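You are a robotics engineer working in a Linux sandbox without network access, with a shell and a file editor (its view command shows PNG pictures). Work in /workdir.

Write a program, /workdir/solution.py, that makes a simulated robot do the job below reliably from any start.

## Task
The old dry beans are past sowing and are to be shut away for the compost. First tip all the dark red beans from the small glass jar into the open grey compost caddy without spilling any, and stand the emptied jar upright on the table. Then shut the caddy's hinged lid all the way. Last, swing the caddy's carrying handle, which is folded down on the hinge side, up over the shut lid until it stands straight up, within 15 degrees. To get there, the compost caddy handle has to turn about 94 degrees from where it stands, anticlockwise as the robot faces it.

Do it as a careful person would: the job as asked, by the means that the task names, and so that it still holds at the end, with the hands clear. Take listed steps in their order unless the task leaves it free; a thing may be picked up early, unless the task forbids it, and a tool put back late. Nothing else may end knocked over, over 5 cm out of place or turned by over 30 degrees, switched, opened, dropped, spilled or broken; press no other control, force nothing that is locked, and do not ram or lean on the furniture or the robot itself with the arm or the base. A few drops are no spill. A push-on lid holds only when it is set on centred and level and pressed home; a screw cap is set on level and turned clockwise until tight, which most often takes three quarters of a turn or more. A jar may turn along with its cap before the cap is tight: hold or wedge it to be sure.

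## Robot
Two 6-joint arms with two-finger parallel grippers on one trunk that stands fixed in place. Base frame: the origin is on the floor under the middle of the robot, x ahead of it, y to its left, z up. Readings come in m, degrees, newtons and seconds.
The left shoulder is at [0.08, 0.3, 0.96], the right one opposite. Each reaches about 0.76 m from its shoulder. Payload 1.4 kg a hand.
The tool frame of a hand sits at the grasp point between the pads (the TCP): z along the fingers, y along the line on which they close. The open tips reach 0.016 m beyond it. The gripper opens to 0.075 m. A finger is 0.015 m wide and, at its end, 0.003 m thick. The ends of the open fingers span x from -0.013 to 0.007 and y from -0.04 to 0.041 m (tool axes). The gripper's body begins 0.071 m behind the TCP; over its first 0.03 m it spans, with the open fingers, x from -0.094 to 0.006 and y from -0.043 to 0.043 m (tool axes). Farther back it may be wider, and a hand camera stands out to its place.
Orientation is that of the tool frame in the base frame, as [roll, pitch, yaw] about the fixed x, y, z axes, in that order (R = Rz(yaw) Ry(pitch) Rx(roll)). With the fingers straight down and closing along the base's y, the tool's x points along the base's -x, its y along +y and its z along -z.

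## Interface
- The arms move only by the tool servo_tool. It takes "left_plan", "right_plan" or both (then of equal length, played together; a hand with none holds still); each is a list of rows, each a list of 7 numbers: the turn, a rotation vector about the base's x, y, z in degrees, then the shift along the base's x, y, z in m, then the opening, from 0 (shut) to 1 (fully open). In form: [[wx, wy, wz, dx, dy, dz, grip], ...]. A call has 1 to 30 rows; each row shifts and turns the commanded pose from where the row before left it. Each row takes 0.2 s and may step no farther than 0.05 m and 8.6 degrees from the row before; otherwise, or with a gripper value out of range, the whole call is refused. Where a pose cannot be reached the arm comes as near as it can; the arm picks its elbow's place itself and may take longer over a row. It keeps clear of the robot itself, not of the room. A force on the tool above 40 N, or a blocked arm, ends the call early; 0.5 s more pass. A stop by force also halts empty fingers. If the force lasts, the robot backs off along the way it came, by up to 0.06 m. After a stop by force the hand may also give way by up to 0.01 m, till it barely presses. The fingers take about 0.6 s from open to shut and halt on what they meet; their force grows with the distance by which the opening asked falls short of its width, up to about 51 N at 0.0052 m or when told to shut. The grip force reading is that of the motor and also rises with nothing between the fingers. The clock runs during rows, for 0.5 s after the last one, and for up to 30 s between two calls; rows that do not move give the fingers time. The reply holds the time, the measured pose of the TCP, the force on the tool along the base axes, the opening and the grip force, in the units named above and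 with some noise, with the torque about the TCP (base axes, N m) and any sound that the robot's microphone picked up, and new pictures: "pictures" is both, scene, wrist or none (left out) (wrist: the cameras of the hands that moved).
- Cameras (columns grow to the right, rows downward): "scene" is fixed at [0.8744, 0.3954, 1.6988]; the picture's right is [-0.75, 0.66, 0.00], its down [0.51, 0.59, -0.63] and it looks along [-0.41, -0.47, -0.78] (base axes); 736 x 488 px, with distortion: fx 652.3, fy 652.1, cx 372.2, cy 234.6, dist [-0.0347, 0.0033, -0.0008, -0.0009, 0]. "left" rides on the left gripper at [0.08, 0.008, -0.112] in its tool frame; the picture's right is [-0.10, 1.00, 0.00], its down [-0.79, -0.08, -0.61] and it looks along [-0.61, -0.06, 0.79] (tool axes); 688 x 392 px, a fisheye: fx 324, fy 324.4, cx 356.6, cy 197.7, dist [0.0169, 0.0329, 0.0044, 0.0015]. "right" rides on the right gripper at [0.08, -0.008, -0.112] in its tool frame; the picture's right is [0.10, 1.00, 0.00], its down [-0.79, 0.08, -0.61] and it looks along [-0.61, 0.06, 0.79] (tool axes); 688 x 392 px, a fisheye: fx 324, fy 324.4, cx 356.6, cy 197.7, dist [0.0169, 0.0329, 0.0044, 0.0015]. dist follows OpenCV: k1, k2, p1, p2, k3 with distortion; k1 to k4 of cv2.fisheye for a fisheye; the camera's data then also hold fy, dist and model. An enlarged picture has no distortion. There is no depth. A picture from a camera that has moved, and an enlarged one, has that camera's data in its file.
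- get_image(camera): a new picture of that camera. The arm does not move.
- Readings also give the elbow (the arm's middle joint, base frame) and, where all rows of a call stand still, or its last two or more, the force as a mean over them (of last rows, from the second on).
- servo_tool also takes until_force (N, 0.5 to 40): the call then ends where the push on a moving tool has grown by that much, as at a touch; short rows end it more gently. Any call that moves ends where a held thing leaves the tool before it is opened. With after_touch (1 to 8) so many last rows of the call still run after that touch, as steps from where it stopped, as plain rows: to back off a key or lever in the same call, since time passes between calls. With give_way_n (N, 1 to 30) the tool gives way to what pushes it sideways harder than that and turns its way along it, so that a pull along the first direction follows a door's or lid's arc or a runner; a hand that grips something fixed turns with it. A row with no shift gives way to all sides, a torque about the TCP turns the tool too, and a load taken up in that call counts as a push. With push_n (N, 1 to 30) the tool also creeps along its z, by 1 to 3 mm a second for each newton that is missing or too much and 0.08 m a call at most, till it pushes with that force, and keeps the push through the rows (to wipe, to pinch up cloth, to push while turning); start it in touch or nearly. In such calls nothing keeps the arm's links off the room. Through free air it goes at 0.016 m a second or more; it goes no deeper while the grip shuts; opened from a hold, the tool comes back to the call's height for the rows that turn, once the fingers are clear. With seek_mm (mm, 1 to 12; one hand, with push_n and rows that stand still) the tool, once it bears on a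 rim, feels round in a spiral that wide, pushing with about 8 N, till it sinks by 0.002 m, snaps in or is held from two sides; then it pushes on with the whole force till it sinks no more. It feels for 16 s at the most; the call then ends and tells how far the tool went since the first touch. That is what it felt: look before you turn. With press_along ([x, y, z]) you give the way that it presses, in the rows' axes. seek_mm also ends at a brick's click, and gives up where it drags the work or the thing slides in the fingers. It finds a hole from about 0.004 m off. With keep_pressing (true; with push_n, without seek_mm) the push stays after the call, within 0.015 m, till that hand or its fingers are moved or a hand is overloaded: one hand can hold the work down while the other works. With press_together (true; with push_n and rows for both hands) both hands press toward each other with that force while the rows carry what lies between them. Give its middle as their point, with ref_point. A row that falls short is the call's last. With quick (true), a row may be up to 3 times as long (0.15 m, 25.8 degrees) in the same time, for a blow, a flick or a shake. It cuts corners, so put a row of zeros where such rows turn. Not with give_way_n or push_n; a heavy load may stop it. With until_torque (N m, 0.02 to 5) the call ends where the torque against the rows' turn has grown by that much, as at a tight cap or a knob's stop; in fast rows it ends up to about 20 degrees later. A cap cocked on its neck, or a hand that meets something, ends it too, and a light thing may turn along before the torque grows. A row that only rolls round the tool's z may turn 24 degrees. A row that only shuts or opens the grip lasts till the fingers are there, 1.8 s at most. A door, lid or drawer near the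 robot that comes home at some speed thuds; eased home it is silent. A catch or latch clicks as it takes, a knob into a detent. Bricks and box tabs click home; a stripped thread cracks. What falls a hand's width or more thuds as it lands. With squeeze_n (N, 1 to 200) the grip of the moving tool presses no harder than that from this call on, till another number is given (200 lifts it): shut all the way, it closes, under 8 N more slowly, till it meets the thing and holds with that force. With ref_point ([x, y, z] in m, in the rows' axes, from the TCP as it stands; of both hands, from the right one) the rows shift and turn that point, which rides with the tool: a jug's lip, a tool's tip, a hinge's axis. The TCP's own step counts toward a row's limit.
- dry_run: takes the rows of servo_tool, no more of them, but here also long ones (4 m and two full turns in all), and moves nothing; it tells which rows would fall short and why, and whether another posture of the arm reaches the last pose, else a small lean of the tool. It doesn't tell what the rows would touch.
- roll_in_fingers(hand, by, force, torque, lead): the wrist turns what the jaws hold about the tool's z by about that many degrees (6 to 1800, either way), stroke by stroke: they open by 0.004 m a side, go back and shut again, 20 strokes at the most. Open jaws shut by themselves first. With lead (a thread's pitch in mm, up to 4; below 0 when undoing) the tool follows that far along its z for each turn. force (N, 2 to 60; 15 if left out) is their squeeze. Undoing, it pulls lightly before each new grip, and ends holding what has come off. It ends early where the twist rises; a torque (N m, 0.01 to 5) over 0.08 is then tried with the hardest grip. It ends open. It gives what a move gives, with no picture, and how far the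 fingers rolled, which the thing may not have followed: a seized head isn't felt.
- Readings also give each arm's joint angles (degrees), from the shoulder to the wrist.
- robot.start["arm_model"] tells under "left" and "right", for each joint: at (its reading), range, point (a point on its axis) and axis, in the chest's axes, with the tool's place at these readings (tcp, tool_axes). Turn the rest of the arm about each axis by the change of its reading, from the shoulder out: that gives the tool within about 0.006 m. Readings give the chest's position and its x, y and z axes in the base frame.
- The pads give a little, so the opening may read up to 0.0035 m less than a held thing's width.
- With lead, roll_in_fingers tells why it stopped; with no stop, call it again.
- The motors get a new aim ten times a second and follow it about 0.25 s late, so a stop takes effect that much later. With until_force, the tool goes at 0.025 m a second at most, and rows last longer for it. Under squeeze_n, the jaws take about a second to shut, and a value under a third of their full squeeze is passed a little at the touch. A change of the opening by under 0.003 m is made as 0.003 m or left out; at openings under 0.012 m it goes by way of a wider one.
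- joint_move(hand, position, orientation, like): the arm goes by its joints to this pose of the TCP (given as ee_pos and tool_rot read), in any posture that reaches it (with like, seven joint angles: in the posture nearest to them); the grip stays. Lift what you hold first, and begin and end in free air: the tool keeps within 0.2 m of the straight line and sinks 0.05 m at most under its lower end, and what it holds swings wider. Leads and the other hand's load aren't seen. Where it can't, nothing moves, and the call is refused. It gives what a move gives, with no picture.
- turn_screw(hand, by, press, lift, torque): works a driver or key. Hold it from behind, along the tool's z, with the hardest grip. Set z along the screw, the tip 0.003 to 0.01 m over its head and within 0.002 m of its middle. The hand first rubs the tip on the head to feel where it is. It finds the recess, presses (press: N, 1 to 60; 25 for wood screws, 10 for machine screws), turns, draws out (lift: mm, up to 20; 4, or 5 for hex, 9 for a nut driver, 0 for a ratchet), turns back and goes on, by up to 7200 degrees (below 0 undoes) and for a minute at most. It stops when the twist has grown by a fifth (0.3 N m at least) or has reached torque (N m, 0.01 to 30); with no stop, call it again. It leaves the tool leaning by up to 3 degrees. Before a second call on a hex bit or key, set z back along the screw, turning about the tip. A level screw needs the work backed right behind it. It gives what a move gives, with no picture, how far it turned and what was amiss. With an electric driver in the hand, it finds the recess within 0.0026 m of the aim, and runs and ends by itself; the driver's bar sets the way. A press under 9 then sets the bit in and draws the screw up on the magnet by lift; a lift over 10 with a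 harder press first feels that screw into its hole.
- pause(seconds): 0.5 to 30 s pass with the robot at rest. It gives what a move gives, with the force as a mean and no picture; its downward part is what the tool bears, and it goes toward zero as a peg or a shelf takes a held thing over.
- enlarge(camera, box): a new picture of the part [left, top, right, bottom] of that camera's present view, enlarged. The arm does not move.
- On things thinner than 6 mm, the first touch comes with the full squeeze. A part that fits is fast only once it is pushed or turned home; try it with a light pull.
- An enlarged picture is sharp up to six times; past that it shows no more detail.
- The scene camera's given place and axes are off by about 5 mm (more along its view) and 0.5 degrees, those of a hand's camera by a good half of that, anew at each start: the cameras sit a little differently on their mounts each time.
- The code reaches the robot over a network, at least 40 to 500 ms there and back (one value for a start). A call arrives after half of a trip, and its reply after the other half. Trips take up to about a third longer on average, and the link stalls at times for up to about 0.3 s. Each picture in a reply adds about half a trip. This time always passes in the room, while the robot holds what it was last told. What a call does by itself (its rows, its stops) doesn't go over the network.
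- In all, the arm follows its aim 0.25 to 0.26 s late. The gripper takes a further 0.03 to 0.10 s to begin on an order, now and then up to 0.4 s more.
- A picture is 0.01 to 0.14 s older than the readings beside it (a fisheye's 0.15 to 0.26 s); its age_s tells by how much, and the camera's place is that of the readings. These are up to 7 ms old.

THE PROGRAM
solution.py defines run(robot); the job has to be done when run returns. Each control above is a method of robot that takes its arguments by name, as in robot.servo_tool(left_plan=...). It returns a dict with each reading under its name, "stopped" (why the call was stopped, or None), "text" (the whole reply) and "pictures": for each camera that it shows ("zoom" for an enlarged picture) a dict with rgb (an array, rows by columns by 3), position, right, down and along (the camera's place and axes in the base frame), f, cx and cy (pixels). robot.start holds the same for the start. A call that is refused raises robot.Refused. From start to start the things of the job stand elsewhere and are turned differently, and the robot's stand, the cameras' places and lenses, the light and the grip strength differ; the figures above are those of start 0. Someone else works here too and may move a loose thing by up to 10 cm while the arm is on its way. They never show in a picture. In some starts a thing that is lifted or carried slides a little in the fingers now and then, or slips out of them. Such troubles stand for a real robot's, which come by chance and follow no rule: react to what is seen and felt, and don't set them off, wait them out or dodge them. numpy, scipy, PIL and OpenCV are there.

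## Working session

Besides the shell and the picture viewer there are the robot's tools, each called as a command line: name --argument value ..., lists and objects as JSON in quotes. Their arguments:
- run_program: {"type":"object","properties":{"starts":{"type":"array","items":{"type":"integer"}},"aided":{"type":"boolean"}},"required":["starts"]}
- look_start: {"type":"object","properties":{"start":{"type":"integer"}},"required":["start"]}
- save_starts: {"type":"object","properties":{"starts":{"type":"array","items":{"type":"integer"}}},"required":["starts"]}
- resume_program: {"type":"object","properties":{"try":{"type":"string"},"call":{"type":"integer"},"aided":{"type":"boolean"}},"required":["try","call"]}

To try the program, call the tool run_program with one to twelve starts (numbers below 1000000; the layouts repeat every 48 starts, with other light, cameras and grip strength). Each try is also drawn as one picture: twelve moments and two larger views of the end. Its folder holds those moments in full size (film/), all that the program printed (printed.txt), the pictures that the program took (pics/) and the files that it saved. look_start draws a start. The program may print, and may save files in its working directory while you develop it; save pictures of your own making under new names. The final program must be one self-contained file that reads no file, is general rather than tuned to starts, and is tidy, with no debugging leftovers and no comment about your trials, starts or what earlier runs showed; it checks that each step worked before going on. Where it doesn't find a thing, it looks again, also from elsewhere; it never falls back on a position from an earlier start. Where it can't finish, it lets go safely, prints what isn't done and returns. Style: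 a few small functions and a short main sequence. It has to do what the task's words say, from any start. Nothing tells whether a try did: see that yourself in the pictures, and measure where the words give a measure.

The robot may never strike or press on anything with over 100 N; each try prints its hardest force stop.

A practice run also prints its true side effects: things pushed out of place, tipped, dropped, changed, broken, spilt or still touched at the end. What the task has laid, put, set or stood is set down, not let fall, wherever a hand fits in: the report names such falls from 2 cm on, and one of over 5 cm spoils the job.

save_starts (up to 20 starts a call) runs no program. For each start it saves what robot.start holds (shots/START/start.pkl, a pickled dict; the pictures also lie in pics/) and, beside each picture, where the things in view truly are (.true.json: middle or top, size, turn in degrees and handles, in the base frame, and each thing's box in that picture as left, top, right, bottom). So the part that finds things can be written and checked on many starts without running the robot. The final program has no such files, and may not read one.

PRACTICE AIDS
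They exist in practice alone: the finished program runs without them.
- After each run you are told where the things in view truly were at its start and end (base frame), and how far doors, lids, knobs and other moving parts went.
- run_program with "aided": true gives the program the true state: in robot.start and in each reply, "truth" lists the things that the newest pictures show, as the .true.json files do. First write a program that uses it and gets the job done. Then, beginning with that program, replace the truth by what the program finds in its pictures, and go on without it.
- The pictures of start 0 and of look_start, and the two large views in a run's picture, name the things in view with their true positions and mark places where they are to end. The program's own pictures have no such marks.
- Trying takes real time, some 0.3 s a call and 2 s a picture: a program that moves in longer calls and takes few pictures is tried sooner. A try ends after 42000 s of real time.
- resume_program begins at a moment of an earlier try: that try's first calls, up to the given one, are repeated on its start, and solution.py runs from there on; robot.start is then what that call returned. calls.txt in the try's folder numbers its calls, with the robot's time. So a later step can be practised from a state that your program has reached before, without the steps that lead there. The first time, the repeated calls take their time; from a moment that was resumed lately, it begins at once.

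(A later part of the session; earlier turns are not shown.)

```bash
cd /workdir; cat dev/src/a_base.py dev/src/b_vision.py
```

```text
"""Tip the beans into the compost caddy, shut its lid and stand its handle up."""
import cv2
import numpy as np
from scipy.spatial.transform import Rotation

X, Y, UP = np.eye(3)
rad = np.radians
RNG = np.random.default_rng(0)

# The things of the job (m). The caddy's frame stands on the table, with x toward the lid's hinge.
TABLE = 0.74
JAR_R, JAR_H = 0.033, 0.085
RIM, HINGE, PIVOT = 0.188, (0.095, 0, 0.189), (0, 0, 0.16)
HANDLE_R, HANDLE_W, HANDLE_BEND = 0.127, 0.112, 0.015
LID_OPEN, HANDLE_DOWN = rad(108), rad(-94)

# The arms. A posture is (base yaw, shoulder, elbow, wrist pitch, wrist yaw, roll).
BASE = {"left": np.array([0.06, 0.3, 0.96]), "right": np.array([0.06, -0.3, 0.96])}
PARK = {"left": rad([45, -60, 130, 25, 0, 0]), "right": rad([-45, -60, 130, 25, 0, 0])}
OFFSET, UPPER, FORE, LINK, CRANK = 0.02, 0.264, 0.2522, 0.074, rad(13.76)
TCP = np.array([0.044, 0, 0.1663])
LOW, HIGH = rad([-140, -88, 17, -88, -88, -118]), rad([140, 118, 175, 88, 88, 118])
STIFFNESS = np.array([80, 80, 80, 10, 10, 10])
OPEN = 0.075


class Hitch(Exception):
    """A step didn't work, and may be tried again; the message says what was seen or felt."""


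# ---------------------------------------------------------------- poses (4 x 4, any number at once)

def dot(a, b):
    return (a * b).sum(-1)


def unit(v):
    return v / (np.linalg.norm(v, axis=-1, keepdims=True) + 1e-12)


def frame(position=(0, 0, 0), axes=np.eye(3)):
    position, axes = np.asarray(position, float), np.asarray(axes, float)
    pose = np.zeros(np.broadcast_shapes(position.shape[:-1], axes.shape[:-2]) + (4, 4))
    pose[..., :3, :3], pose[..., :3, 3], pose[..., 3, 3] = axes, position, 1
    return pose


def shift(x=0, y=0, z=0):
    return frame(np.stack(np.broadcast_arrays(x, y, z), -1))


def turn(axis, angle):
    angle = np.asarray(angle, float)[..., None, None]
    k = np.cross(np.eye(3), axis)
    return frame(axes=np.eye(3) + np.sin(angle) * k + (1 - np.cos(angle)) * (k @ k))


def inverse(pose):
    axes = np.swapaxes(pose[..., :3, :3], -1, -2)
    return frame(-(axes @ pose[..., :3, 3:])[..., 0], axes)


def place(pose, points):
    return points @ np.swapaxes(pose[..., :3, :3], -1, -2) + pose[..., None, :3, 3]


def apart(a, b):
    return np.linalg.norm((a - b)[..., :3, 3], axis=-1)


def row(a, b):
    """The turn (degrees) and shift that lead from pose a to pose b."""
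    return np.r_[Rotation.from_matrix(b[:3, :3] @ a[:3, :3].T).as_rotvec(degrees=True), (b - a)[:3, 3]]


LEVEL = frame(axes=np.array([-UP, Y, X]).T)


def search(cost, low, high, chains=4, rounds=40, seeds=400, brood=32):
    """The cheapest point of a box and its cost, by an evolution strategy; cost rates many points at once."""
    low, span, n = np.array(low, float), np.subtract(high, low), len(low)

    def rate(points):
        return cost(low + span * points.reshape(-1, n)).reshape(points.shape[:-1])

    pool = RNG.random((chains, seeds, n))
    pool[0, 0] = 0.5
    mean = pool[np.arange(chains), rate(pool).argmin(1)]
    spread = np.tile(0.01 * np.eye(n), (chains, 1, 1))
    for _ in range(rounds):
        steps = RNG.normal(size=(chains, brood, n)) @ np.linalg.cholesky(spread).swapaxes(1, 2)
        trial = np.clip(mean[:, None] + steps, 0, 1)
        trial[:, 0] = mean
        elite = np.take_along_axis(trial, rate(trial).argsort(1)[:, :brood // 4, None], 1)
        moves = elite - mean[:, None]
        spread = 0.75 * spread + moves.swapaxes(1, 2) @ moves / brood + 1e-9 * np.eye(n)
        mean = elite.mean(1)
    costs = rate(mean)
    return low + span * mean[costs.argmin()], costs.min()


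# ---------------------------------------------------------------- the arm's model

def chain(hand, q):
    """The frames of upper arm, forearm, wrist and tool in posture q."""
    upper = frame(BASE[hand]) @ turn(UP, q[..., 0]) @ shift(OFFSET) @ turn(Y, q[..., 1])
    fore = upper @ shift(z=UPPER) @ turn(Y, q[..., 2] - CRANK)
    wrist = fore @ shift(z=FORE) @ turn(Y, q[..., 3] + CRANK) @ shift(z=LINK)
    return upper, fore, wrist, wrist @ turn(X, -q[..., 4]) @ turn(UP, q[..., 5]) @ frame(TCP)


def tool_at(hand, q):
    return chain(hand, q)[-1]


def solve(hand, pose):
    """The posture for a tool pose, and how much reach is left there."""
    x, z = pose[..., :3, 0], pose[..., :3, 2]
    wrist = pose[..., :3, 3] - pose[..., :3, :3] @ TCP - BASE[hand]
    out = unit(wrist * [1, 1, 0])
    pitch = np.arctan2(-z[..., 2], dot(z, out)) + np.pi / 2
    under = np.cos(pitch)[..., None] * out - np.sin(pitch)[..., None] * UP
    r, h = dot(wrist, out) - OFFSET - LINK * np.sin(pitch), wrist[..., 2] - LINK * np.cos(pitch)
    bend = np.arccos(np.clip((r * r + h * h - UPPER**2 - FORE**2) / (2 * UPPER * FORE), -1, np.cos(rad(6))))
    lean = np.arctan2(r, h) - np.arctan2(FORE * np.sin(bend), UPPER + FORE * np.cos(bend))
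    q = [np.arctan2(wrist[..., 1], wrist[..., 0]), lean, bend + CRANK, pitch - lean - bend - CRANK,
         np.arcsin(np.clip(dot(z, np.cross(UP, out)), -1, 1)), np.arctan2(dot(x, np.cross(z, under)), dot(x, under))]
    return np.stack(q, -1), UPPER + FORE - np.hypot(r, h)


def posture(hand, pose):
    return solve(hand, pose)[0]


# Balls (x, y, z, radius) that fill each part in its own frame.
FINGER = np.array([[0, 1, 10, 5], [-8, 2, 4, 5], [1, 3, -4, 6], [-14, 4, -8, 7], [-2, 6, -18, 8], [-22, 7, -22, 9],
                   [-6, 10, -36, 12], [-34, 11, -38, 13], [-10, 15, -58, 18], [-44, 15, -58, 18], [-78, 16, -64, 18]]) / 1e3
PALM = np.array([[x, y, -83, 17] for x in (-8, -44, -80) for y in (-32, 0, 32)] + [[-44, 0, z, 33] for z in (-112, -145, -178)]
                + [[-82, 0, -110, 20], [5, 0, -128, 14], [30, 0, -128, 14], [55, 0, -128, 14], [88, 0, -123, 19]]) / 1e3
WRIST = np.array([[-64, 0, 0, 42], [-10, 0, -72, 48], [-50, 0, -60, 36]]) / 1e3
FOREARM = np.array([[0, 0, 0, 48], [-25, 0, 50, 42], [-22, 0, 100, 38], [-15, 0, 150, 38], [-8, 0, 200, 38]]) / 1e3
UPPERARM = np.array([[0, 0, z, 42] for z in (90, 150, 210)]) / 1e3
TIPS = 16


def hand_balls(width, jar=None):
    """The balls of the hand, the fingertips' first, and of a jar held at that pose in the tool frame."""
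    fingers = np.stack([(FINGER + [0, width / 2, 0, 0]) * [1, side, 1, 1] for side in (1, -1)], 1).reshape(-1, 4)
    held = [] if jar is None else [np.c_[place(jar, np.outer([0.015, 0.07], UP)), [0.036, 0.036]]]
    return np.vstack([fingers, PALM, *held])


def arm_balls(hand, q, shape):
    parts = [UPPERARM, FOREARM, WRIST, shape][::-1]
    centres = [place(pose, part[:, :3]) for pose, part in zip(chain(hand, q)[::-1], parts)]
    return np.concatenate(centres, -2).astype(np.float32), np.vstack(parts)[:, 3].astype(np.float32)


# ---------------------------------------------------------------- the room's model

def slab(pose, half, corner=0.0):
    """A solid: a box about a pose, its upright edges rounded."""
    return inverse(pose).astype(np.float32), np.float32(half), np.float32(corner)


def distance(points, solid):
    to_local, half, corner = solid
    d = np.abs(place(to_local, points)) - half
    a, b, up = d[..., 0] + corner, d[..., 1] + corner, d[..., 2]
    flat = np.hypot(np.maximum(a, 0), np.maximum(b, 0)) + np.minimum(np.maximum(a, b), 0) - corner
    return np.hypot(np.maximum(flat, 0), np.maximum(up, 0)) + np.minimum(np.maximum(flat, up), 0)


def standing(x, y, yaw=0):
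    return shift(x, y, TABLE) @ turn(UP, yaw)


def lid_frame(caddy, angle):
    return caddy @ frame(HINGE) @ turn(Y, angle)


def handle_frame(caddy, angle):
    return caddy @ frame(PIVOT) @ turn(Y, -angle)


def strap(u):
    """A frame on the handle's strap, u along it from the middle, in the handle's frame; z points inward."""
    straight, sign = HANDLE_W - HANDLE_BEND, np.sign(u)
    bend = np.clip((np.abs(u) - straight) / HANDLE_BEND, 0, np.pi / 2)
    rest = np.maximum(np.abs(u) - straight - HANDLE_BEND * np.pi / 2, 0)
    return (shift(0, np.clip(u, -straight, straight), HANDLE_R - HANDLE_BEND) @ turn(X, -sign * bend)
            @ shift(0, sign * rest, HANDLE_BEND) @ turn(X, np.pi))


def body_solids(caddy):
    return [slab(caddy @ shift(z=RIM / 2), (0.095, 0.108, RIM / 2), 0.032)]


def lid_solids(caddy, angle):
    return [slab(lid_frame(caddy, angle) @ shift(-0.098, 0, 0.006), (0.098, 0.108, 0.007), 0.032)]


def handle_solids(caddy, angle):
    return [slab(handle_frame(caddy, angle) @ shift(z=HANDLE_R / 2), (0.006, HANDLE_W + 0.003, HANDLE_R / 2 + 0.003))]


def jar_solids(jar):
    return [slab(jar @ shift(z=JAR_H / 2), (JAR_R, JAR_R, JAR_H / 2), JAR_R)]


TABLE_TOP = slab(shift(z=TABLE - 0.5), (3, 3, 0.5))
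TRUNK = [slab(shift(0.02, 0, 0.84), (0.11, 0.42, 0.04)), slab(shift(z=1.4), (0.04, 0.04, 0.5), 0.04)]
PLANTS = slab(shift(0.6, 0.92, 0.5), (1, 0.5, 0.47))
from a_base import *


# ---------------------------------------------------------------- seeing

class View:
    """A picture, with its camera and the maps that the models are matched against."""

    def __init__(self, picture, blockers=(), correction=0):
        self.picture, self.blockers = picture, blockers
        self.eye = np.array(picture["position"], float) + correction
        self.axes = np.array([picture["right"], picture["down"], picture["along"]], float)
        rgb = cv2.GaussianBlur(picture["rgb"].astype(np.float32), (0, 0), 1.0)
        r, g, b = cv2.split(rgb)
        self.red = np.clip(((r - g - 2 * np.maximum(g - b, 0)) / (r + 20) - 0.1) / 0.15, 0, 1)
        self.grey = np.clip((0.2 - (np.maximum(r, g) - b) / (rgb.max(2) + 1)) / 0.08, 0, 1)
        self.light = np.log(rgb.mean(2) + 10)
        self.edges = self.edge_distances(np.dstack([self.light, 2 * np.log((r + 10) / (b + 10))]))

    @staticmethod
    def edge_distances(layers):
        """For eight directions, how far each pixel is from an edge that runs that way."""
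        dx, dy = cv2.Sobel(layers, -1, 1, 0), cv2.Sobel(layers, -1, 0, 1)
        best = np.hypot(dx, dy).argmax(2)[..., None]
        dx, dy = (np.take_along_axis(d, best, 2)[..., 0] * 1000 for d in (dx, dy))
        strong = max(180.0, 3.0 * float(np.median(np.hypot(dx, dy))))
        edge = cv2.Canny(dx.astype(np.int16), dy.astype(np.int16), strong / 2, strong, L2gradient=True) > 0
        way = np.arctan2(dx, -dy)
        along = [edge & (np.abs(np.sin(way - k * np.pi / 8)) < 0.33) for k in range(8)]
        return np.stack([cv2.distanceTransform((~a).astype(np.uint8), cv2.DIST_L2, 5) for a in along], -1)

    def project(self, points):
        p = self.picture
        x, y, z = np.moveaxis((points - self.eye) @ self.axes.T, -1, 0)
        r = np.hypot(x, y) + 1e-9
        if p.get("model") == "fisheye":
            angle = np.arctan2(r, z)
            scale = angle * np.polyval([*p["dist"][::-1], 1], np.minimum(angle, 1.3) ** 2) / r
        else:
            z = np.maximum(z, 1e-3)
            scale = np.polyval([*p.get("dist", [0, 0])[1::-1], 1], np.minimum(r / z, 1) ** 2) / z
        return p["cx"] + p["f"] * x * scale, p["cy"] + p.get("fy", p["f"]) * y * scale

    def pick(self, layer, pixels, *more, outside=0.0):
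        u, v = (np.rint(c).astype(int) for c in pixels)
        rows, columns = layer.shape[:2]
        inside = (u >= 0) & (u < columns) & (v >= 0) & (v < rows)
        return np.where(inside, layer[(v.clip(0, rows - 1), u.clip(0, columns - 1), *more)], outside)

    def pixels_per_metre(self, point):
        return self.picture["f"] / np.linalg.norm(point - self.eye)

    def shows(self, points, solids=()):
        """Which points lie in the picture, and behind neither the robot nor the solids."""
        way = unit(self.eye - points)
        seen = self.pick(self.light, self.project(points)) > 0
        reach = np.linalg.norm(self.eye - points, axis=-1, keepdims=True)
        for centres, radii in self.blockers:
            offsets = centres - points[:, None]
            along = np.clip(dot(offsets, way[:, None]), 0, reach)
            beside = np.linalg.norm(offsets - along[..., None] * way[:, None], axis=-1) > radii
            seen &= (beside | (np.linalg.norm(centres - self.eye, axis=-1) < 0.04)).all(1)
        ray = points[:, None] + np.minimum(np.arange(0.008, 0.35, 0.008), reach)[..., None] * way[:, None]
        for solid in solids:
            seen &= distance(ray, solid).min(1) > 0
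        return seen

    def match(self, poses, dashes, tolerance):
        """For each pose, the share of a model's dashes that lie on edges of the picture."""
        (u, v), (u2, v2) = (self.project(place(poses, dashes[:, end])) for end in (0, 1))
        way = np.rint(np.arctan2(v2 - v, u2 - u) * 8 / np.pi).astype(int) % 8
        off = self.pick(self.edges, (u, v), way, outside=99)
        scale = tolerance * self.pixels_per_metre(poses[..., :3, 3].reshape(-1, 3).mean(0))
        return (1 / (1 + (off / scale) ** 2)).sum(-1) / max(len(dashes), 20)

    def mean(self, layer, poses, points):
        return self.pick(layer, self.project(place(poses, points))).mean(-1)


def ring(half_x, half_y, corner, z):
    """A closed, level, rounded rectangle."""
    angles = np.concatenate([np.linspace(k, k + 1, 7) for k in range(4)]) * np.pi / 2
    signs = np.repeat([[1, 1], [-1, 1], [-1, -1], [1, -1]], 7, 0)
    flat = signs * [half_x - corner, half_y - corner] + corner * np.c_[np.cos(angles), np.sin(angles)]
    return np.c_[np.vstack([flat, flat[:1]]), np.full(29, z)]


def contour(eye, *rings):
    """The outline, seen from the eye, of the convex body that the rings span."""
    cloud = np.vstack(rings)
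    ahead = unit(cloud.mean(0) - eye)
    side = unit(np.cross(ahead, UP))
    flat = (cloud - eye) @ np.array([side, np.cross(ahead, side)]).T / dot(cloud - eye, ahead)[:, None]
    corners = cv2.convexHull(flat.astype(np.float32), returnPoints=False)[:, 0]
    return cloud[np.r_[corners, corners[0]]]


def dashed(lines, spacing):
    """Evenly spaced short dashes, each a pair of points, along some lines."""
    dashes = []
    for line in lines:
        run = np.r_[0, np.cumsum(np.linalg.norm(np.diff(line, axis=0), axis=1))]
        at = np.arange(spacing / 3, run[-1] - 0.002, spacing)[:, None] + [0, 0.002]
        dashes.append(np.stack([np.interp(at, run, c) for c in line.T], -1))
    return np.vstack(dashes)


def fit(view, pose, dashes_at, slack, swivel, bonus=lambda poses: 0):
    """The pose near a guess at which a model matches best, and its score.

    The model may shift by slack and turn by swivel (each along its x, y, z); the second pass is a finer one.
    """
    for share, tolerance in ((1, 0.004), (0.3, 0.0015)):
        dashes = dashes_at(pose)
        if len(dashes) < 8:
            return pose, 0.0
        middle = frame(dashes[:, 0].mean(0))

        def moved(v):
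            return pose @ middle @ frame(v[..., :3], Rotation.from_rotvec(v[..., 3:]).as_matrix()) @ inverse(middle)

        def cost(v):
            poses = moved(v)
            return 0.02 * ((v / (box + 1e-9)) ** 2).sum(-1) - view.match(poses, dashes, tolerance) - bonus(poses)

        box = share * np.r_[slack, swivel]
        v, price = search(cost, -box, box, chains=2, rounds=18)
        pose = moved(v)
    return pose, -price


def handle_lines(eye, angle):
    """Both edges of the handle's strap, seen from the eye, in the caddy's frame."""
    at = handle_frame(frame(), angle) @ strap(np.linspace(-0.225, 0.225, 91))
    across = unit(np.cross(at[:, :3, 1], eye - at[:, :3, 3]))
    half = np.hypot(0.006 * dot(across, at[:, :3, 0]), 0.003 * dot(across, at[:, :3, 2]))[:, None]
    return [at[:, :3, 3] + half * across, at[:, :3, 3] - half * across]


def caddy_dashes(view, caddy, lid, handle, spacing=0.012, body=True):
    """The edges of the caddy that show in this view, in its own frame; the handle's if its angle is given."""
    eye = place(inverse(caddy), view.eye[None])[0]
    cover = lid_frame(frame(), lid) @ shift(-0.095)
    lines = [] if handle is None else handle_lines(eye, handle)
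    if body:
        lines += [contour(eye, ring(0.075, 0.088, 0.028, 0.002), ring(0.089, 0.102, 0.03, 0.178)),
                  contour(eye, place(cover, ring(0.095, 0.108, 0.036, 0.001)), place(cover, ring(0.093, 0.106, 0.036, 0.009))),
                  contour(eye, ring(0.095, 0.108, 0.036, 0.181), ring(0.095, 0.108, 0.036, 0.186)), ring(0.087, 0.1, 0.028, RIM)]
    solids = [slab(caddy @ shift(z=0.09), (0.07, 0.083, 0.09), 0.026), slab(caddy @ shift(z=0.176), (0.089, 0.102, 0.009), 0.03),
              slab(caddy @ cover @ shift(z=0.005), (0.091, 0.104, 0.006), 0.034)]
    dashes = dashed(lines, spacing)
    return dashes[view.shows(place(caddy, dashes[:, 0]), solids)]


def fit_caddy(view, caddy, lid, handle):
    return fit(view, caddy, lambda pose: caddy_dashes(view, pose, lid, handle), [0.02, 0.02, 0], [0, 0, 0.15])


def spot_caddy(view, lid, handle):
    """The likeliest pose of the caddy anywhere before the robot, and its score."""
    x, y = (c.ravel() for c in np.meshgrid(np.arange(0.25, 0.85, 0.012), np.arange(-0.5, 0.5, 0.012)))
    inner = np.vstack([ring(0.06, 0.06, 0.06, z)[:28:4] for z in (0.03, 0.1, 0.17)])
    grey = view.mean(view.grey, standing(x, y), inner)
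    likely = np.argsort(-grey)[:max(400, (grey > 0.85).sum())]
    found, blockers, view.blockers = [], view.blockers, ()
    for yaw in rad(np.arange(0, 360, 10)):
        poses = standing(x[likely], y[likely], yaw)
        scores = view.match(poses, caddy_dashes(view, standing(0.55, 0, yaw), lid, handle, 0.02), 0.006)
        found.append((scores.max(), poses[scores.argmax()]))
    view.blockers = blockers
    found.sort(key=lambda one: -one[0])
    return max((fit_caddy(view, pose, lid, handle) for _, pose in found[:6]), key=lambda one: one[1])


BEANS = np.vstack([ring(0.02, 0.02, 0.02, z)[:28:3] for z in (0.015, 0.03)])


def jar_dashes(view, jar, solids=()):
    eye = place(inverse(jar), view.eye[None])[0]
    foot, rim = ring(JAR_R, JAR_R, JAR_R, 0.002), ring(JAR_R, JAR_R, JAR_R, JAR_H)
    dashes = dashed([contour(eye, foot, rim), ring(0.031, 0.031, 0.031, JAR_H)], 0.004)
    return dashes[view.shows(place(jar, dashes[:, 0]), solids)]


def fit_jar(view, jar, solids, slack, swivel):
    """The pose of the jar with its beans near a guess, and its score."""
    beans = BEANS[view.shows(place(jar, BEANS), solids)]
    redness = (lambda poses: 0.4 * view.mean(view.red, poses, beans)) if len(beans) else (lambda poses: 0)
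    return fit(view, jar, lambda pose: jar_dashes(view, pose, solids), slack, swivel, redness)


def spot_jar(view, solids):
    """The likeliest pose of the jar of beans anywhere on the table, and its score."""
    poses = standing(*(c.ravel() for c in np.meshgrid(np.arange(0.1, 1.0, 0.008), np.arange(-0.9, 0.7, 0.008))))
    red = view.mean(view.red, poses, BEANS)
    red[distance(poses[:, :3, 3] + 0.04 * UP, solids[0]) < 0.01] = 0
    found = [(poses[0], 0.0)]
    while red.max() > 0.15 and len(found) < 4:
        best = poses[red.argmax()]
        found.append(fit_jar(view, best, solids, [0.03, 0.03, 0], [0, 0, 0]))
        red[apart(poses, best) < 0.06] = 0
    return max(found, key=lambda one: one[1])


def handle_angle(view, caddy, lid):
    """The handle's angle at which its strap matches best, and its score."""
    angles = rad(np.arange(-98, 99, 1.5))
    scores = [view.match(caddy, caddy_dashes(view, caddy, lid, angle, 0.008, body=False), 0.002) for angle in angles]
    return angles[np.argmax(scores)], max(scores)
```

```bash
cd /workdir; cat dev/src/c_plan.py
```

```text
from a_base import *


# ---------------------------------------------------------------- planning

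def short(value, wanted, scale):
    """A cost that is about 1 at the wanted value, fades above it and climbs below it."""
    return 2 * np.logaddexp(0, (wanted - value) / scale) ** 2


def gaps(hand, q, shape, solids, touched=()):
    """The arm's distance from each solid; the fingertips don't count for the touched ones."""
    centres, radii = arm_balls(hand, q, shape)
    firsts = [0] * len(solids) + [TIPS] * len(touched)
    return np.stack([(distance(centres[..., first:, :], solid) - radii[first:]).min(-1)
                     for solid, first in zip([*solids, *touched], firsts)], -1)


def at_joint_ends(q):
    return short(np.minimum(q - LOW, HIGH - q).min(-1), rad(1), rad(1))


def strain(hand, poses, shape, solids, touched=(), clear=0.02):
    """The cost of taking the tool through poses (plans x steps): joint ends, reach, jumps and near misses."""
    q, slack = solve(hand, poses)
    cost = at_joint_ends(q) + short(slack, 0.002, 0.002) + short(gaps(hand, q, shape, solids, touched), clear, 0.008).sum(-1)
    jumps = np.abs(np.diff(q, axis=-2)).max((-1, -2), initial=0)
    return (cost.max(-1) + cost.mean(-1)) / 2 + short(-jumps, -rad(50), rad(8))


def tilt_of(jar):
    return np.arccos(np.clip(jar[..., 2, 2], -1, 1))


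def plan_route(hand, start, goal, shape, solids, jar=None):
    """Postures that lead round the solids and high over the table, a held jar never tilting far."""
    t = np.linspace(0, 1, 28)[:, None]
    bulge = 4 * t * (1 - t)

    def path(v):
        return start + (goal - start) * t + bulge * (v[..., None, :6] * (1 - t) + v[..., None, 6:] * t)

    def cost(v):
        q = path(v)
        gap = gaps(hand, q, shape, [TABLE_TOP, *solids])
        steps = short(gap[..., 1:], 0.03, 0.012).sum(-1) + short(gap[..., 0], 0.1 * np.sqrt(bulge[:, 0]), 0.015)
        steps += 20 * np.maximum(np.maximum(LOW - q, q - HIGH), 0).sum(-1) + 1000 * np.maximum(0.008 - gap, 0).sum(-1)
        if jar is not None:
            steps += short(-tilt_of(tool_at(hand, q) @ jar), -rad(52), rad(3))
        return steps.mean(-1) + 0.5 * (v**2).sum(-1)

    needed = np.minimum(gaps(hand, np.array([start, goal]), shape, solids).min(0) - 0.005, 0.015)
    for chains in (1, 4, 8):
        q = path(search(cost, [-1.2] * 12, [1.2] * 12, chains=chains, rounds=30, seeds=30)[0])
        if (gaps(hand, q, shape, solids) > needed).all():
            return q
    raise Hitch("there is no clear way for the arm")


def backed(pose, back):
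    """The tool pose drawn back from a grip on the jar, on a line that slopes up a little."""
    level = unit(pose[..., :3, 2] * [1, 1, 0])
    return frame(np.asarray(back)[..., None] * (0.2 * UP - level)) @ pose


def plan_grasp(hand, jar, solids):
    """A grip from the side, as the tool's pose in the jar's frame, and its cost."""
    def hold(v):
        yaw, pitch, height, depth = v.T
        return turn(UP, yaw) @ shift(depth, 0, height) @ turn(Y, pitch) @ LEVEL

    def cost(v):
        poses = backed((jar @ hold(v))[:, None], np.array([0.1, 0.05, 0]))
        q = posture(hand, poses[:, -1])
        low = short(gaps(hand, q, hand_balls(OPEN), [TABLE_TOP])[:, 0], 0.011, 0.004)
        odd = (((v[:, 1:] - [rad(24), 0.062, 0]) / [rad(6), 0.01, 0.006]) ** 2).sum(-1) + q[:, 4] ** 2
        return strain(hand, poses, hand_balls(OPEN), solids) + low + odd

    v, cost = search(cost, [-2.5, rad(14), 0.05, -0.022], [2.5, rad(35), 0.076, 0.004], chains=2)
    return hold(v), cost


def jar_tipped(lip, heading, tilt, side):
    """The jar's pose when it tips that way over a lip, which lies at the angle side round its rim."""
    return frame(lip) @ turn(UP, heading) @ turn(Y, tilt) @ shift(-JAR_R, 0, -JAR_H) @ turn(UP, -side)


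def landing_room(caddy, lip, heading, tilt, side):
    """How far inside the caddy's opening the beans fall: slow ones, fast ones, and those that run along a finger."""
    spout = (turn(UP, heading) @ turn(Y, tilt))[..., None, :3, :3]
    across, along = spout[..., 1], spout[..., 2]
    edge, speed, on_finger = np.array([[-1, 0, 0], [1, 0, 0], [-1, 0.5, 0], [1, 0.5, 0], [0, 0.6, 1]]).T[..., None]
    run = np.interp(np.abs(side), rad([55, 70, 80, 90, 100]), [0, 0.015, 0.03, 0.065, 0.1])[..., None, None]
    start = lip[..., None, :] + 0.018 * edge * across + on_finger * run * along
    velocity = speed * along + 0.1 * edge * across
    drop = np.maximum(start[..., 2] - TABLE - RIM, 0)
    time = (velocity[..., 2] + np.sqrt(velocity[..., 2] ** 2 + 2 * 9.8 * drop)) / 9.8
    return -distance(start + velocity * time[..., None], slab(caddy, (0.086, 0.099, 9), 0.025)).max(-1)


def plan_pour(hand, caddy, jar, solids, last_tilt):
    """Tool poses that tip the jar (a pose in the tool frame) over the caddy, the tilts they reach, and the cost."""
    out = unit((caddy[:3, 3] - BASE[hand]) * [1, 1, 0])
    ahead = np.arctan2(out[1], out[0])
    shape, tool = hand_balls(2 * JAR_R, jar), inverse(jar)

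    def spout(knots, tilts):
        """Knots are the lip's place over the rim's middle (3), the hand's bearing and the side."""
        return caddy[:3, 3] + RIM * UP + knots[..., :3], ahead + knots[..., 3] + knots[..., 4], tilts, knots[..., 4]

    def blend(first, last, count):
        return first[..., None, :] + (last - first)[..., None, :] * np.linspace(0, 1, count)[:, None]

    def cost(first, last, tilts):
        pour = spout(blend(first, last, len(tilts)), tilts)
        room = landing_room(caddy, *pour)[:, tilts > rad(60)].min(-1)
        swing = 0.15 * ((last - first)[..., 3:] ** 2).sum(-1) + 30 * ((last - first)[..., :3] ** 2).sum(-1)
        return strain(hand, jar_tipped(*pour) @ tool, shape, solids, clear=0.028) + short(room, 0.038, 0.008) + swing

    lead, flow = rad(np.linspace(48, 85, 4)), np.linspace(rad(85), last_tilt, 4)
    plans = []
    for sides in (rad([10, 92]), rad([-92, -10])):
        low, high = [-0.07, -0.07, 0.03, -1.5, sides[0]], [0.07, 0.07, 0.2, 1.5, sides[1]]
        change = np.array([0.04, 0.04, 0.06, 0.7, 0.5])
        v, price = search(lambda v: cost(v[:, :5] + v[:, 5:], v[:, :5], flow) + 0.6 * (v[:, 4] / rad(80)) ** 4,
                          np.r_[low, -change], np.r_[high, change], rounds=50)
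        middle, change = v[:5] + v[5:], np.array([0.08, 0.08, 0.1, 1, 1])
        first, extra = search(lambda v: cost(v, middle, lead), middle - change, middle + change, chains=2, rounds=25)
        plans.append((price + extra / 2, np.vstack([blend(first, middle, 8), blend(middle, v[:5], 8)[1:]])))
    price, knots = min(plans, key=lambda plan: plan[0])
    tilts = np.r_[np.linspace(lead[0], lead[-1], 8), np.linspace(flow[0], flow[-1], 8)[1:]]
    return jar_tipped(*spout(knots, tilts)) @ tool, price


def plan_lid(hand, caddy, solids):
    """Tool poses that push the lid shut with the fingertips, from behind it to near its catch, and their cost."""
    out = caddy[:3, 3] - BASE[hand]

    def poses(v, count):
        share = np.linspace(0, 1, count)
        angles = (LID_OPEN + rad(14)) * (1 - share)
        first, last = v[..., None, :5], v[..., None, 5:]
        along, across, yaw, pitch, roll = np.moveaxis(first + (last - first) * share[:, None], -1, 0)
        tip = (lid_frame(caddy, angles) @ shift(-along, across, 0.015))[..., :3, 3]
        aim = turn(UP, np.arctan2(out[1], out[0]) + yaw) @ turn(Y, pitch) @ LEVEL @ turn(UP, roll)
        return frame(tip) @ aim @ shift(z=-0.012), angles

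    def cost(v):
        path, angles = poses(v, 9)
        aside = 60 * ((v[:, [0, 5]] - [0.15, 0.168]) ** 2).sum(-1) + 60 * v[:, 1] ** 2 + 200 * v[:, 6] ** 2
        swing = 0.1 * ((v[:, 2:5] - v[:, 7:]) ** 2).sum(-1) + 0.5 * np.cos(v[:, 8])
        return strain(hand, path, hand_balls(0), solids, lid_solids(caddy, angles)) + aside + swing

    v, price = search(cost, [0.1, -0.07, -1.6, -0.3, -2, 0.14, -0.05, -1.6, 0.3, -2],
                      [0.165, 0.07, 1.6, 1.4, 2, 0.172, 0.05, 1.6, 1.57, 2], chains=3)
    return poses(v, 16)[0], price


def plan_swing(hand, caddy, angle, solids):
    """Tool poses, in the caddy's frame, that hold the handle from that angle to upright, and their cost."""
    def poses(v, count):
        share = np.linspace(0, 1, count)
        u, flip, twist0, twist1, lean0, lean1 = v.T[..., None]
        return (handle_frame(frame(), angle * (1 - share)) @ strap(u) @ turn(Y, twist0 + (twist1 - twist0) * share)
                @ turn(X, lean0 + (lean1 - lean0) * share) @ turn(UP, np.copysign(np.pi / 2, flip)))

    def cost(v):
        path, angles = caddy @ poses(v, 7), angle * np.linspace(1, 0, 7)
        back = shift(z=np.array([-0.06, 0]))
        price = strain(hand, path, hand_balls(0.012), solids, clear=0.012)
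        for end in (0, -1):
            price += strain(hand, path[:, end, None] @ back, hand_balls(0.045), solids, clear=0.012) / 2
        return price + 0.6 * (v[:, 2:4] ** 4).sum(-1) + 0.3 * (v[:, 2:] ** 2).sum(-1)

    v, price = search(cost, [-0.135, -1, -1.3, -1.3, -1, -1], [0.135, 1, 1.3, 1.3, 1, 1], chains=6, rounds=30)
    return poses(v, 16), price
```

```bash
cd /workdir; cat dev/src/d_motion.py
```

```text
from b_vision import *
from c_plan import *


# ---------------------------------------------------------------- moving

def resample(path, at):
    return np.stack([np.interp(at, np.arange(len(path)), column) for column in np.transpose(path)], -1)


class Arm:
    """One arm. Its goal is the posture wanted; its aim lies off that by what the soft joints give."""

    def __init__(self, robot, hand):
        self.robot, self.hand, self.reply = robot, hand, robot.start
        self.goal = self.aim = self.posture
        self.trim, self.load, self.opening, self.jar, self.clicked = 0, 0.0, OPEN, None, False

    @property
    def pose(self):
        axes = Rotation.from_euler("xyz", self.reply[self.hand + "_tool_rot"], degrees=True).as_matrix()
        return frame(self.reply[self.hand + "_ee_pos"], axes)

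    @property
    def posture(self):
        return posture(self.hand, self.pose)

    @property
    def width(self):
        return self.reply[self.hand + "_gripper_width"]

    @property
    def shape(self):
        return hand_balls(self.width, self.jar)

    def send(self, rows, **options):
        rows = [[*map(float, step), self.opening / OPEN] for step in rows]
        self.reply = self.robot.servo_tool(**{self.hand + "_plan": rows}, **options)
        self.clicked |= "click" in self.reply["text"]
        if self.reply["stopped"] or "out of reach" in self.reply["text"]:
            self.goal, self.aim, self.trim = self.posture, self.posture, 0
            raise Hitch(f"the {self.hand} arm stopped: {self.reply['stopped'] or 'out of reach'}")

    def follow(self, path, pace=1.0):
        """Go through these postures, easing in and out."""
        self.goal, path = path[-1], resample([self.goal, *path], np.linspace(0, len(path), 4 * len(path) + 4))
        height = tool_at(self.hand, path[:, None] + 1e-4 * np.eye(7, 6))[..., 2, 3]
        sag = self.load * (height[:, :6] - height[:, 6:]) / 1e-4 / STIFFNESS
        aims = np.vstack([self.aim, np.clip(path + sag + self.trim, LOW, HIGH)])
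        poses = tool_at(self.hand, aims)
        sizes = [max(np.linalg.norm(step[:3]) / 7, np.linalg.norm(step[3:]) / 0.04, 1e-6) for step in map(row, poses, poses[1:])]
        run = np.r_[0, np.cumsum(sizes)]
        t = np.linspace(0, 1, int(1.5 * run[-1] / pace) + 3)
        poses = tool_at(self.hand, resample(aims, np.interp(run[-1] * t * t * (3 - 2 * t), run, np.arange(len(run)))))
        rows = list(map(row, poses, poses[1:]))
        for part in np.array_split(rows, -(-len(rows) // 30)):
            self.send(part)
        self.aim = aims[-1]

    def glide(self, pose, pace=0.4):
        """Go to a pose in a straight line."""
        start = tool_at(self.hand, self.goal)
        steps = np.outer(np.linspace(0.2, 1, 5), row(start, pose))
        axes = Rotation.from_rotvec(steps[:, :3], degrees=True).as_matrix() @ start[:3, :3]
        self.follow(posture(self.hand, frame(start[:3, 3] + steps[:, 3:], axes)), pace)

    def travel(self, goal, solids, pace=1.0):
        """Go to a posture round the solids."""
        self.trim = 0
        self.follow(plan_route(self.hand, self.goal, goal, self.shape, solids, self.jar), pace)

    def settle(self, within=0.003):
        """Trim the aim until friction and sag no longer keep the tool from its goal."""
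        for gain in (0.8, 1.0, 1.2, 1.2, 1.2, 1.2):
            if apart(self.pose, tool_at(self.hand, self.goal)) < within:
                return
            self.trim = np.clip(self.trim + gain * (self.goal - self.posture), -0.06, 0.06)
            self.follow([self.goal])

    def grip(self, opening, squeeze=200):
        self.opening = opening
        self.send(np.zeros((3, 6)), squeeze_n=squeeze)

    def park(self, solids):
        if np.abs(self.goal - PARK[self.hand]).max() < 0.01:
            return
        self.travel(PARK[self.hand], solids)
        pose = tool_at(self.hand, self.goal)
        angles = Rotation.from_matrix(pose[:3, :3]).as_euler("xyz", degrees=True)
        self.reply = self.robot.joint_move(hand=self.hand, position=pose[:3, 3].tolist(), orientation=angles.tolist())


class Scene:
    """The robot's arms, and what it knows of the caddy and the jar."""

    def __init__(self, robot):
        self.robot, self.arms = robot, [Arm(robot, hand) for hand in BASE]
        self.caddy = self.jar = self.hold = None
        self.lid, self.handle, self.full = LID_OPEN, HANDLE_DOWN, True
        self.correction, self.last_tilt = np.zeros(3), rad(122)

    @property
    def carrier(self):
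        return next((arm for arm in self.arms if arm.jar is not None), None)

    def solids(self, lid=True, handle=True, jar=True):
        solids = []
        if self.caddy is not None:
            solids += body_solids(self.caddy) + lid * lid_solids(self.caddy, self.lid) + handle * handle_solids(self.caddy, self.handle)
        if jar and self.jar is not None and not self.carrier:
            solids += jar_solids(self.jar)
        return solids + TRUNK + [PLANTS]

    def view(self, camera="scene", picture=None):
        picture = picture or self.robot.get_image(camera=camera)["pictures"][camera]
        blockers = [arm_balls(arm.hand, arm.posture, arm.shape) for arm in self.arms]
        return View(picture, blockers, self.correction * (camera == "scene"))

    def close_up(self, view, centre, radius):
        u, v = view.project(centre)
        half = radius * view.pixels_per_metre(centre)
        rows, columns = view.light.shape
        box = np.clip([u - 1.5 * half, v - half, u + 1.5 * half, v + half], 0, [columns, rows] * 2)
        return self.view(picture=self.robot.enlarge(camera="scene", box=box.astype(int).tolist())["pictures"]["zoom"])

    def update(self, view):
        """Bring the caddy and the jar up to date from a view; say whether either has moved."""
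        before = self.caddy, self.jar
        pose, score = (None, 0) if self.caddy is None else fit_caddy(view, self.caddy, self.lid, self.handle)
        if score < 0.45:
            pose, score = max((pose, score), spot_caddy(view, self.lid, self.handle), key=lambda one: one[1])
        if score > 0.38:
            self.caddy = pose
        if self.full and not self.carrier:
            pose, score = spot_jar(view, self.solids(handle=False, jar=False))
            if score > 0.6:
                self.jar = pose
        return [old is not None and apart(old, new) > 0.015 for old, new in zip(before, (self.caddy, self.jar))]

    def park(self):
        for arm in self.arms:
            arm.park(self.solids())

    def look_round(self, found):
        """Look from the scene camera, then through each hand from several sides, until found() holds."""
        self.park()
        self.update(self.view())
        for bearing in rad([10, -25, 40]):
            for lookout in rad([[0, 0, 80, 70, 0, 0], [0, 5, 80, 85, 0, 0]]):
                for arm, inward in zip(self.arms[::-1], (1, -1)):
                    if found():
                        return
                    goal = lookout + inward * bearing * np.eye(6)[0]
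                    if gaps(arm.hand, goal, arm.shape, self.solids()).min() > 0.04:
                        arm.travel(goal, self.solids())
                        caddy = self.caddy
                        self.update(self.view(arm.hand))
                        self.caddy = self.caddy if caddy is None else caddy
                        arm.park(self.solids())
        if not found():
            raise Hitch("no camera shows the caddy and the jar")


# ---------------------------------------------------------------- the steps

def cheapest(scene, plan):
    """The arm for which plan(hand) costs least, and that plan."""
    arm, (poses, cost) = min(((arm, plan(arm.hand)) for arm in scene.arms), key=lambda pair: pair[1][1])
    for other in scene.arms:
        if other is not arm:
            other.park(scene.solids())
    return arm, poses


def sight_jar(scene, arm, guess, slack):
    """The jar's pose as the hand's own camera sees it."""
    view, solids = scene.view(arm.hand), scene.solids(handle=False, jar=False)
    pose, score = fit_jar(view, guess, solids, [slack, slack, 0.02], [0.06, 0.06, 0])
    if score < 0.55:
        raise Hitch("the jar isn't where the hand expects it")
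    return frame(place(pose, 0.06 * UP[None])[0] - 0.06 * UP)


def take_jar(scene):
    """Close a hand on the jar, steering by its camera; return the arm."""
    scene.jar = None
    scene.update(scene.view())
    if scene.jar is None or scene.caddy is None:
        scene.look_round(lambda: scene.jar is not None and scene.caddy is not None)
    arm, hold = cheapest(scene, lambda hand: plan_grasp(hand, scene.jar, scene.solids(jar=False)))
    arm.grip(OPEN)
    hover = shift(z=0.07) @ backed(scene.jar @ hold, 0.15) @ turn(Y, rad(25))
    arm.travel(posture(arm.hand, hover), scene.solids())
    if any(scene.update(scene.view())):
        raise Hitch("the jar or the caddy has moved")
    seen = scene.jar
    jar = sight_jar(scene, arm, seen, 0.04)
    arm.glide(backed(standing(*jar[:2, 3]) @ hold, 0.1), pace=0.7)
    try:
        for back, slack in ((0.09, 0.03), (0.045, 0.015), (0, 0.008)):
            arm.glide(backed(jar @ hold, back))
            arm.settle()
            jar = sight_jar(scene, arm, jar, slack)
        arm.glide(jar @ hold)
        arm.settle()
        arm.grip(0)
        if not 0.055 < arm.width < 0.071:
            raise Hitch("the fingers have missed the jar")
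        jar = sight_jar(scene, arm, jar, 0.008)
    except Hitch:
        let_go(scene, arm)
        raise
    offset = 0.75 * (jar - seen)[:3, 3] * [1, 1, 0]
    scene.correction, scene.caddy = scene.correction + offset, frame(offset) @ scene.caddy
    arm.jar = inverse(arm.pose) @ jar
    arm.jar[1, 3] = 0
    scene.jar = arm.pose @ arm.jar
    return arm


def let_go(scene, arm):
    arm.jar, arm.load = None, 0.0
    arm.grip(OPEN)
    arm.glide(backed(tool_at(arm.hand, arm.goal), 0.09))
    arm.glide(shift(z=0.05) @ backed(tool_at(arm.hand, arm.goal), 0.02))


def lower_jar(scene, arm):
    """Lower the jar onto its place until the table bears it, and let go."""
    down = scene.jar @ inverse(arm.jar)
    arm.glide(shift(z=0.02) @ down)
    arm.settle()
    arm.load = 0.0
    arm.glide(shift(z=-0.004) @ down, pace=0.1)
    for _ in range(4):
        height = arm.pose[2, 3]
        if height < down[2, 3] + 0.001:
            break
        arm.glide(shift(z=-0.005) @ tool_at(arm.hand, arm.goal), pace=0.1)
    arm.goal, arm.trim = arm.posture, 0
    arm.follow([arm.goal])
    let_go(scene, arm)


def pick_up(scene):
    arm = take_jar(scene)
    grasp = arm.pose
    depth = dot((grasp - scene.jar)[:3, 3], unit(grasp[:3, 2] * [1, 1, 0]))
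    arm.load = 2.2
    arm.glide(shift(z=0.015) @ backed(grasp, 0.005), pace=0.2)
    if depth < -0.005 or grasp[2, 3] - scene.jar[2, 3] > 0.07:
        scene.jar = frame(0.045 * unit((BASE[arm.hand] - grasp[:3, 3]) * [1, 1, 0])) @ scene.jar
        lower_jar(scene, arm)
        return pick_up(scene)
    arm.glide(shift(z=0.05) @ backed(grasp, 0.02))
    arm.settle(0.006)
    return arm


def beans_left(scene, arm):
    view = scene.view(arm.hand)
    return view.mean(view.red, arm.pose @ arm.jar, BEANS) > 0.1


def tip_beans(scene):
    arm = scene.carrier or pick_up(scene)
    poses, _ = plan_pour(arm.hand, scene.caddy, arm.jar, scene.solids(), scene.last_tilt)
    path = posture(arm.hand, poses)
    arm.travel(path[0], scene.solids(), pace=0.7)
    arm.settle(0.006)
    if scene.update(scene.view())[0]:
        raise Hitch("the caddy has moved")
    arm.follow(path[1:6], pace=0.5)
    arm.settle(0.005)
    arm.follow(path[6:], pace=0.2)
    arm.load = 1.2
    arm.settle()
    arm.send(np.zeros((8, 6)))
    arm.follow(path[::-1], pace=0.6)
    if beans_left(scene, arm):
        scene.last_tilt += rad(5)
        raise Hitch("there are beans left in the jar")
    scene.full = False


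def stand_jar(scene):
    arm = scene.carrier
    above = shift(z=0.05) @ backed(scene.jar @ inverse(arm.jar), 0.02)
    arm.travel(posture(arm.hand, above), scene.solids(), pace=0.7)
    lower_jar(scene, arm)
    scene.park()


def shut_lid(scene):
    scene.update(scene.view())
    arm, poses = cheapest(scene, lambda hand: plan_lid(hand, scene.caddy, scene.solids(lid=False) + [TABLE_TOP]))
    path = posture(arm.hand, poses)
    arm.grip(0)
    arm.travel(path[0], scene.solids())
    if scene.update(scene.view())[0]:
        raise Hitch("the caddy has moved")
    arm.clicked = False
    arm.follow(path[1:], pace=0.5)
    scene.lid = 0
    for force in (3, 6, 10, 15, 21, 28):
        if not arm.clicked:
            arm.load = -force
            arm.follow([arm.goal], pace=0.3)
    arm.load = 0.0
    arm.glide(shift(z=0.03) @ poses[-1] @ shift(z=-0.02))
    if not arm.clicked:
        raise Hitch("the lid's catch hasn't clicked")


def measure_handle(scene):
    view = scene.view()
    scene.update(view)
    view = scene.close_up(view, scene.caddy[:3, 3] + 0.18 * UP, 0.2)
    caddy, _ = fit_caddy(view, scene.caddy, scene.lid, None)
    scene.handle, score = handle_angle(view, caddy, scene.lid)
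    return scene.handle


def sight_handle(scene, arm, caddy, grasp):
    view = scene.view(arm.hand)
    pose, score = fit(view, caddy, lambda at: caddy_dashes(view, at, scene.lid, scene.handle, 0.005), [0.02] * 3, [0.06] * 3)
    return frame((pose @ grasp - caddy @ grasp)[:3, 3]) @ caddy if score > 0.35 else caddy


def raise_handle(scene):
    scene.park()
    angle = measure_handle(scene)
    arm, swing = cheapest(scene, lambda hand: plan_swing(hand, scene.caddy, angle, scene.solids(handle=False) + [TABLE_TOP]))
    caddy = scene.caddy
    arm.grip(0.045)
    arm.travel(posture(arm.hand, caddy @ swing[0] @ shift(z=-0.06)), scene.solids())
    try:
        for back in (0.06, 0.03):
            arm.glide(caddy @ swing[0] @ shift(z=-back))
            arm.settle()
            caddy = sight_handle(scene, arm, caddy, swing[0])
        arm.glide(caddy @ swing[0])
        arm.settle()
        arm.grip(0, squeeze=10)
        if not 0.003 < arm.width < 0.025:
            raise Hitch("the fingers have missed the handle")
        arm.follow(posture(arm.hand, caddy @ swing[1:]), pace=0.4)
        scene.handle = 0
        for _ in range(3):
            arm.settle(0.005)
            if abs(measure_handle(scene)) < rad(3):
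                break
            back = handle_frame(caddy, -scene.handle) @ inverse(handle_frame(caddy, 0))
            arm.glide(back @ tool_at(arm.hand, arm.goal), pace=0.3)
    finally:
        arm.grip(0.045)
        arm.glide(tool_at(arm.hand, arm.goal) @ shift(z=-0.06))
    scene.park()
    if abs(measure_handle(scene)) > rad(9):
        raise Hitch("the handle doesn't stand straight up")


def find_things(scene):
    scene.update(scene.view(picture=scene.robot.start["pictures"]["scene"]))
    scene.park()


def persist(step, scene, tries=5):
    for _ in range(tries):
        try:
            step(scene)
            return True
        except Hitch as hitch:
            print(f"{step.__name__}: {hitch}")
            for arm in scene.arms:
                if arm.jar is not None and arm.width < 0.05:
                    let_go(scene, arm)
    return False


def run(robot):
    scene = Scene(robot)
    for step in (find_things, tip_beans, stand_jar, shut_lid, raise_handle):
        if not persist(step, scene):
            print("Not done:", step.__name__)
            return
```

```bash
cd /workdir; ls runs/017_start35; cat runs/017_start35/log.txt
```

```text
calls.txt
film
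film.png
log.txt
pics
printed.txt
rec.pkl
solution.py
  0.0 == find_things call 0
  0.0 update [False, False] caddy [ 1 -9  0  0] jar [ 1 -4  0] scores [np.float64(0.55), np.float64(0.55), np.float64(0.36), np.float64(0.4), np.float64(0.36), np.float64(0.38), np.float64(0.95)]
  0.0 route left gap 38 table 130 0.4s
  8.5 route right gap 83 table 129 0.4s
 15.4 == tip_beans call 4
 15.4 update [np.False_, False] caddy [ 1 -9  0  0] jar [ 0 -4  0] scores [np.float64(0.55), np.float64(0.96)]
 15.4 plan_grasp left 95.8
 15.4 plan_grasp right 0.1
 18.2 grip right 0.075 -> 0.0749
 18.2 route right gap 83 table 151 0.4s
 23.8 update [np.False_, np.False_] caddy [ 1 -8  0  0] jar [ 1 -4  0] scores [np.float64(0.54), np.float64(0.95)]
 23.8 sight_jar 9 moved [ 2  4 -7] err [ 3  0 -7] inhand [-49   5 185] 0.85
 31.0    settle [-2 -2  1] -> [ 0 -1  1] 1 [ 0.2  0.5 -0.4 -0.5  0.1 -0.1]
 31.0 sight_jar 13 moved [8 5 2] err [11  5 -5] inhand [-24   5  99] 0.82
 35.3    settle [2 0 4] -> [1 0 1] 1 [ 0.3  0.7 -0.4  0.1 -0.3 -0.1]
 35.3 sight_jar 16 moved [-3 -2  3] err [ 8  4 -2] inhand [-8 -1 41] 0.92
 37.9    settle [0 1 0] -> [0 1 0] 0 [ 0.3  0.7 -0.4  0.1 -0.3 -0.1]
 37.9 sight_jar 18 moved [ 0 -1  4] err [9 2 1] inhand [ 0 -2  0] 0.93
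 45.1    settle [-1  1 -3] -> [ 0  0 -3] 4 [-0.3 -0.8 -0.1  0.1  0.4 -0.3]
 46.8 grip right 0 -> 0.0656
 46.8 sight_jar 25 moved [ 0 -1  1] err [9 0 2] inhand [0 0 0] 0.93
 52.2    settle [4 0 3] -> [4 0 3] 0 [-0.3 -0.8 -0.1  0.1  0.4 -0.3]
 52.2 plan_pour 0.9 side [62. 48. 47.] gap 37
 52.2 route right gap 39 table 35 0.5s
 59.9    settle [ 1 -1  5] -> [ 1 -1  5] 0 [0. 0. 0. 0. 0. 0.]
 59.9    held jar err [4 7 1] tilt 47 47 w 0.0656
 59.9 update [np.False_, np.False_] caddy [ 7 -5  0  0] jar None scores [np.float64(0.52)]
 65.4    settle [ 0 -2  4] -> [ 0 -2  4] 0 [0. 0. 0. 0. 0. 0.]
 85.4    settle [ 3 -1 -1] -> [ 0  0 -3] 5 [ 0.3 -0.8  0.7 -0.7 -0.6 -0.3]
 96.9    held jar err [5 4 0] tilt 49 49 w 0.0656
 96.9 beans_left False
 96.9 == stand_jar call 41
 96.9 route right gap 39 table 35 0.4s
104.2 == lower_jar call 42
107.4    settle [-3  1  1] -> [0 1 1] 1 [-0.2  0.6 -0.7 -0.2  0.2  0.4]
112.8 == let_go call 46
114.5 grip right 0.075 -> 0.0749
119.7 route right gap 81 table 88 0.4s
126.8 == shut_lid call 51
126.8 update [np.False_, np.False_] caddy [ 7 -5  0  0] jar [8 1 2] scores [np.float64(0.54)]
126.8 plan_lid left 2.2
126.8 plan_lid right 2.8
130.9 grip left 0 -> 0.0
130.9 route left gap 37 table 223 0.4s
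137.3 update [np.False_, np.False_] caddy [ 7 -5  0  0] jar [8 1 2] scores [np.float64(0.54)]
147.8    ! 58 ['heard: click']
150.7 == raise_handle call 59
150.7 route left gap 43 table 223 0.4s
158.8 update [np.False_, np.False_] caddy [ 8 -5  0 -1] jar [8 1 2] scores [np.float64(0.59)]
158.8 handle -89.0 0.72 true -94.0 lid -0.0
158.8 plan_swing left 0.7
158.8 plan_swing right 0.5
164.8 grip right 0.045 -> 0.0451
164.8 route right gap 29 table 116 0.4s
176.5    settle [2 1 2] -> [1 0 0] 1 [ 0.3  0.1  0.2  0.1 -0.5 -0.2]
176.5 sight_handle 69 moved [ -1   7 -12] err [  7   2 -12  -1] 0.50
180.4    settle [-3  0  2] -> [-1  0  2] 1 [-0.1  0.4 -0.2  0.3  0.1 -0.3]
180.4 sight_handle 72 moved [ 2 -1  0] err [ 10   1 -12  -1] 0.41
182.9    settle [ 0 -1  1] -> [ 0 -1  1] 0 [-0.1  0.4 -0.2  0.3  0.1 -0.3]
186.4 grip right 0 -> 0.0147
206.0    settle [ 4  5 10] -> [2 1 9] 6 [-0.1  1.5  1.4  3.4  0.4 -0.2]
206.0 update [np.False_, np.False_] caddy [ 7 -5  0 -1] jar [8 1 2] scores [np.float64(0.55)]
206.0 handle -2.0 0.72 true -2.9 lid -0.0
209.7 grip right 0.045 -> 0.0451
212.0 route right gap 42 table 196 0.4s
219.4 update [np.False_, np.False_] caddy [ 8 -5  0 -1] jar [8 1 2] scores [np.float64(0.57)]
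219.4 handle -2.0 0.70 true -3.1 lid -0.0
219.4 end real 295
```

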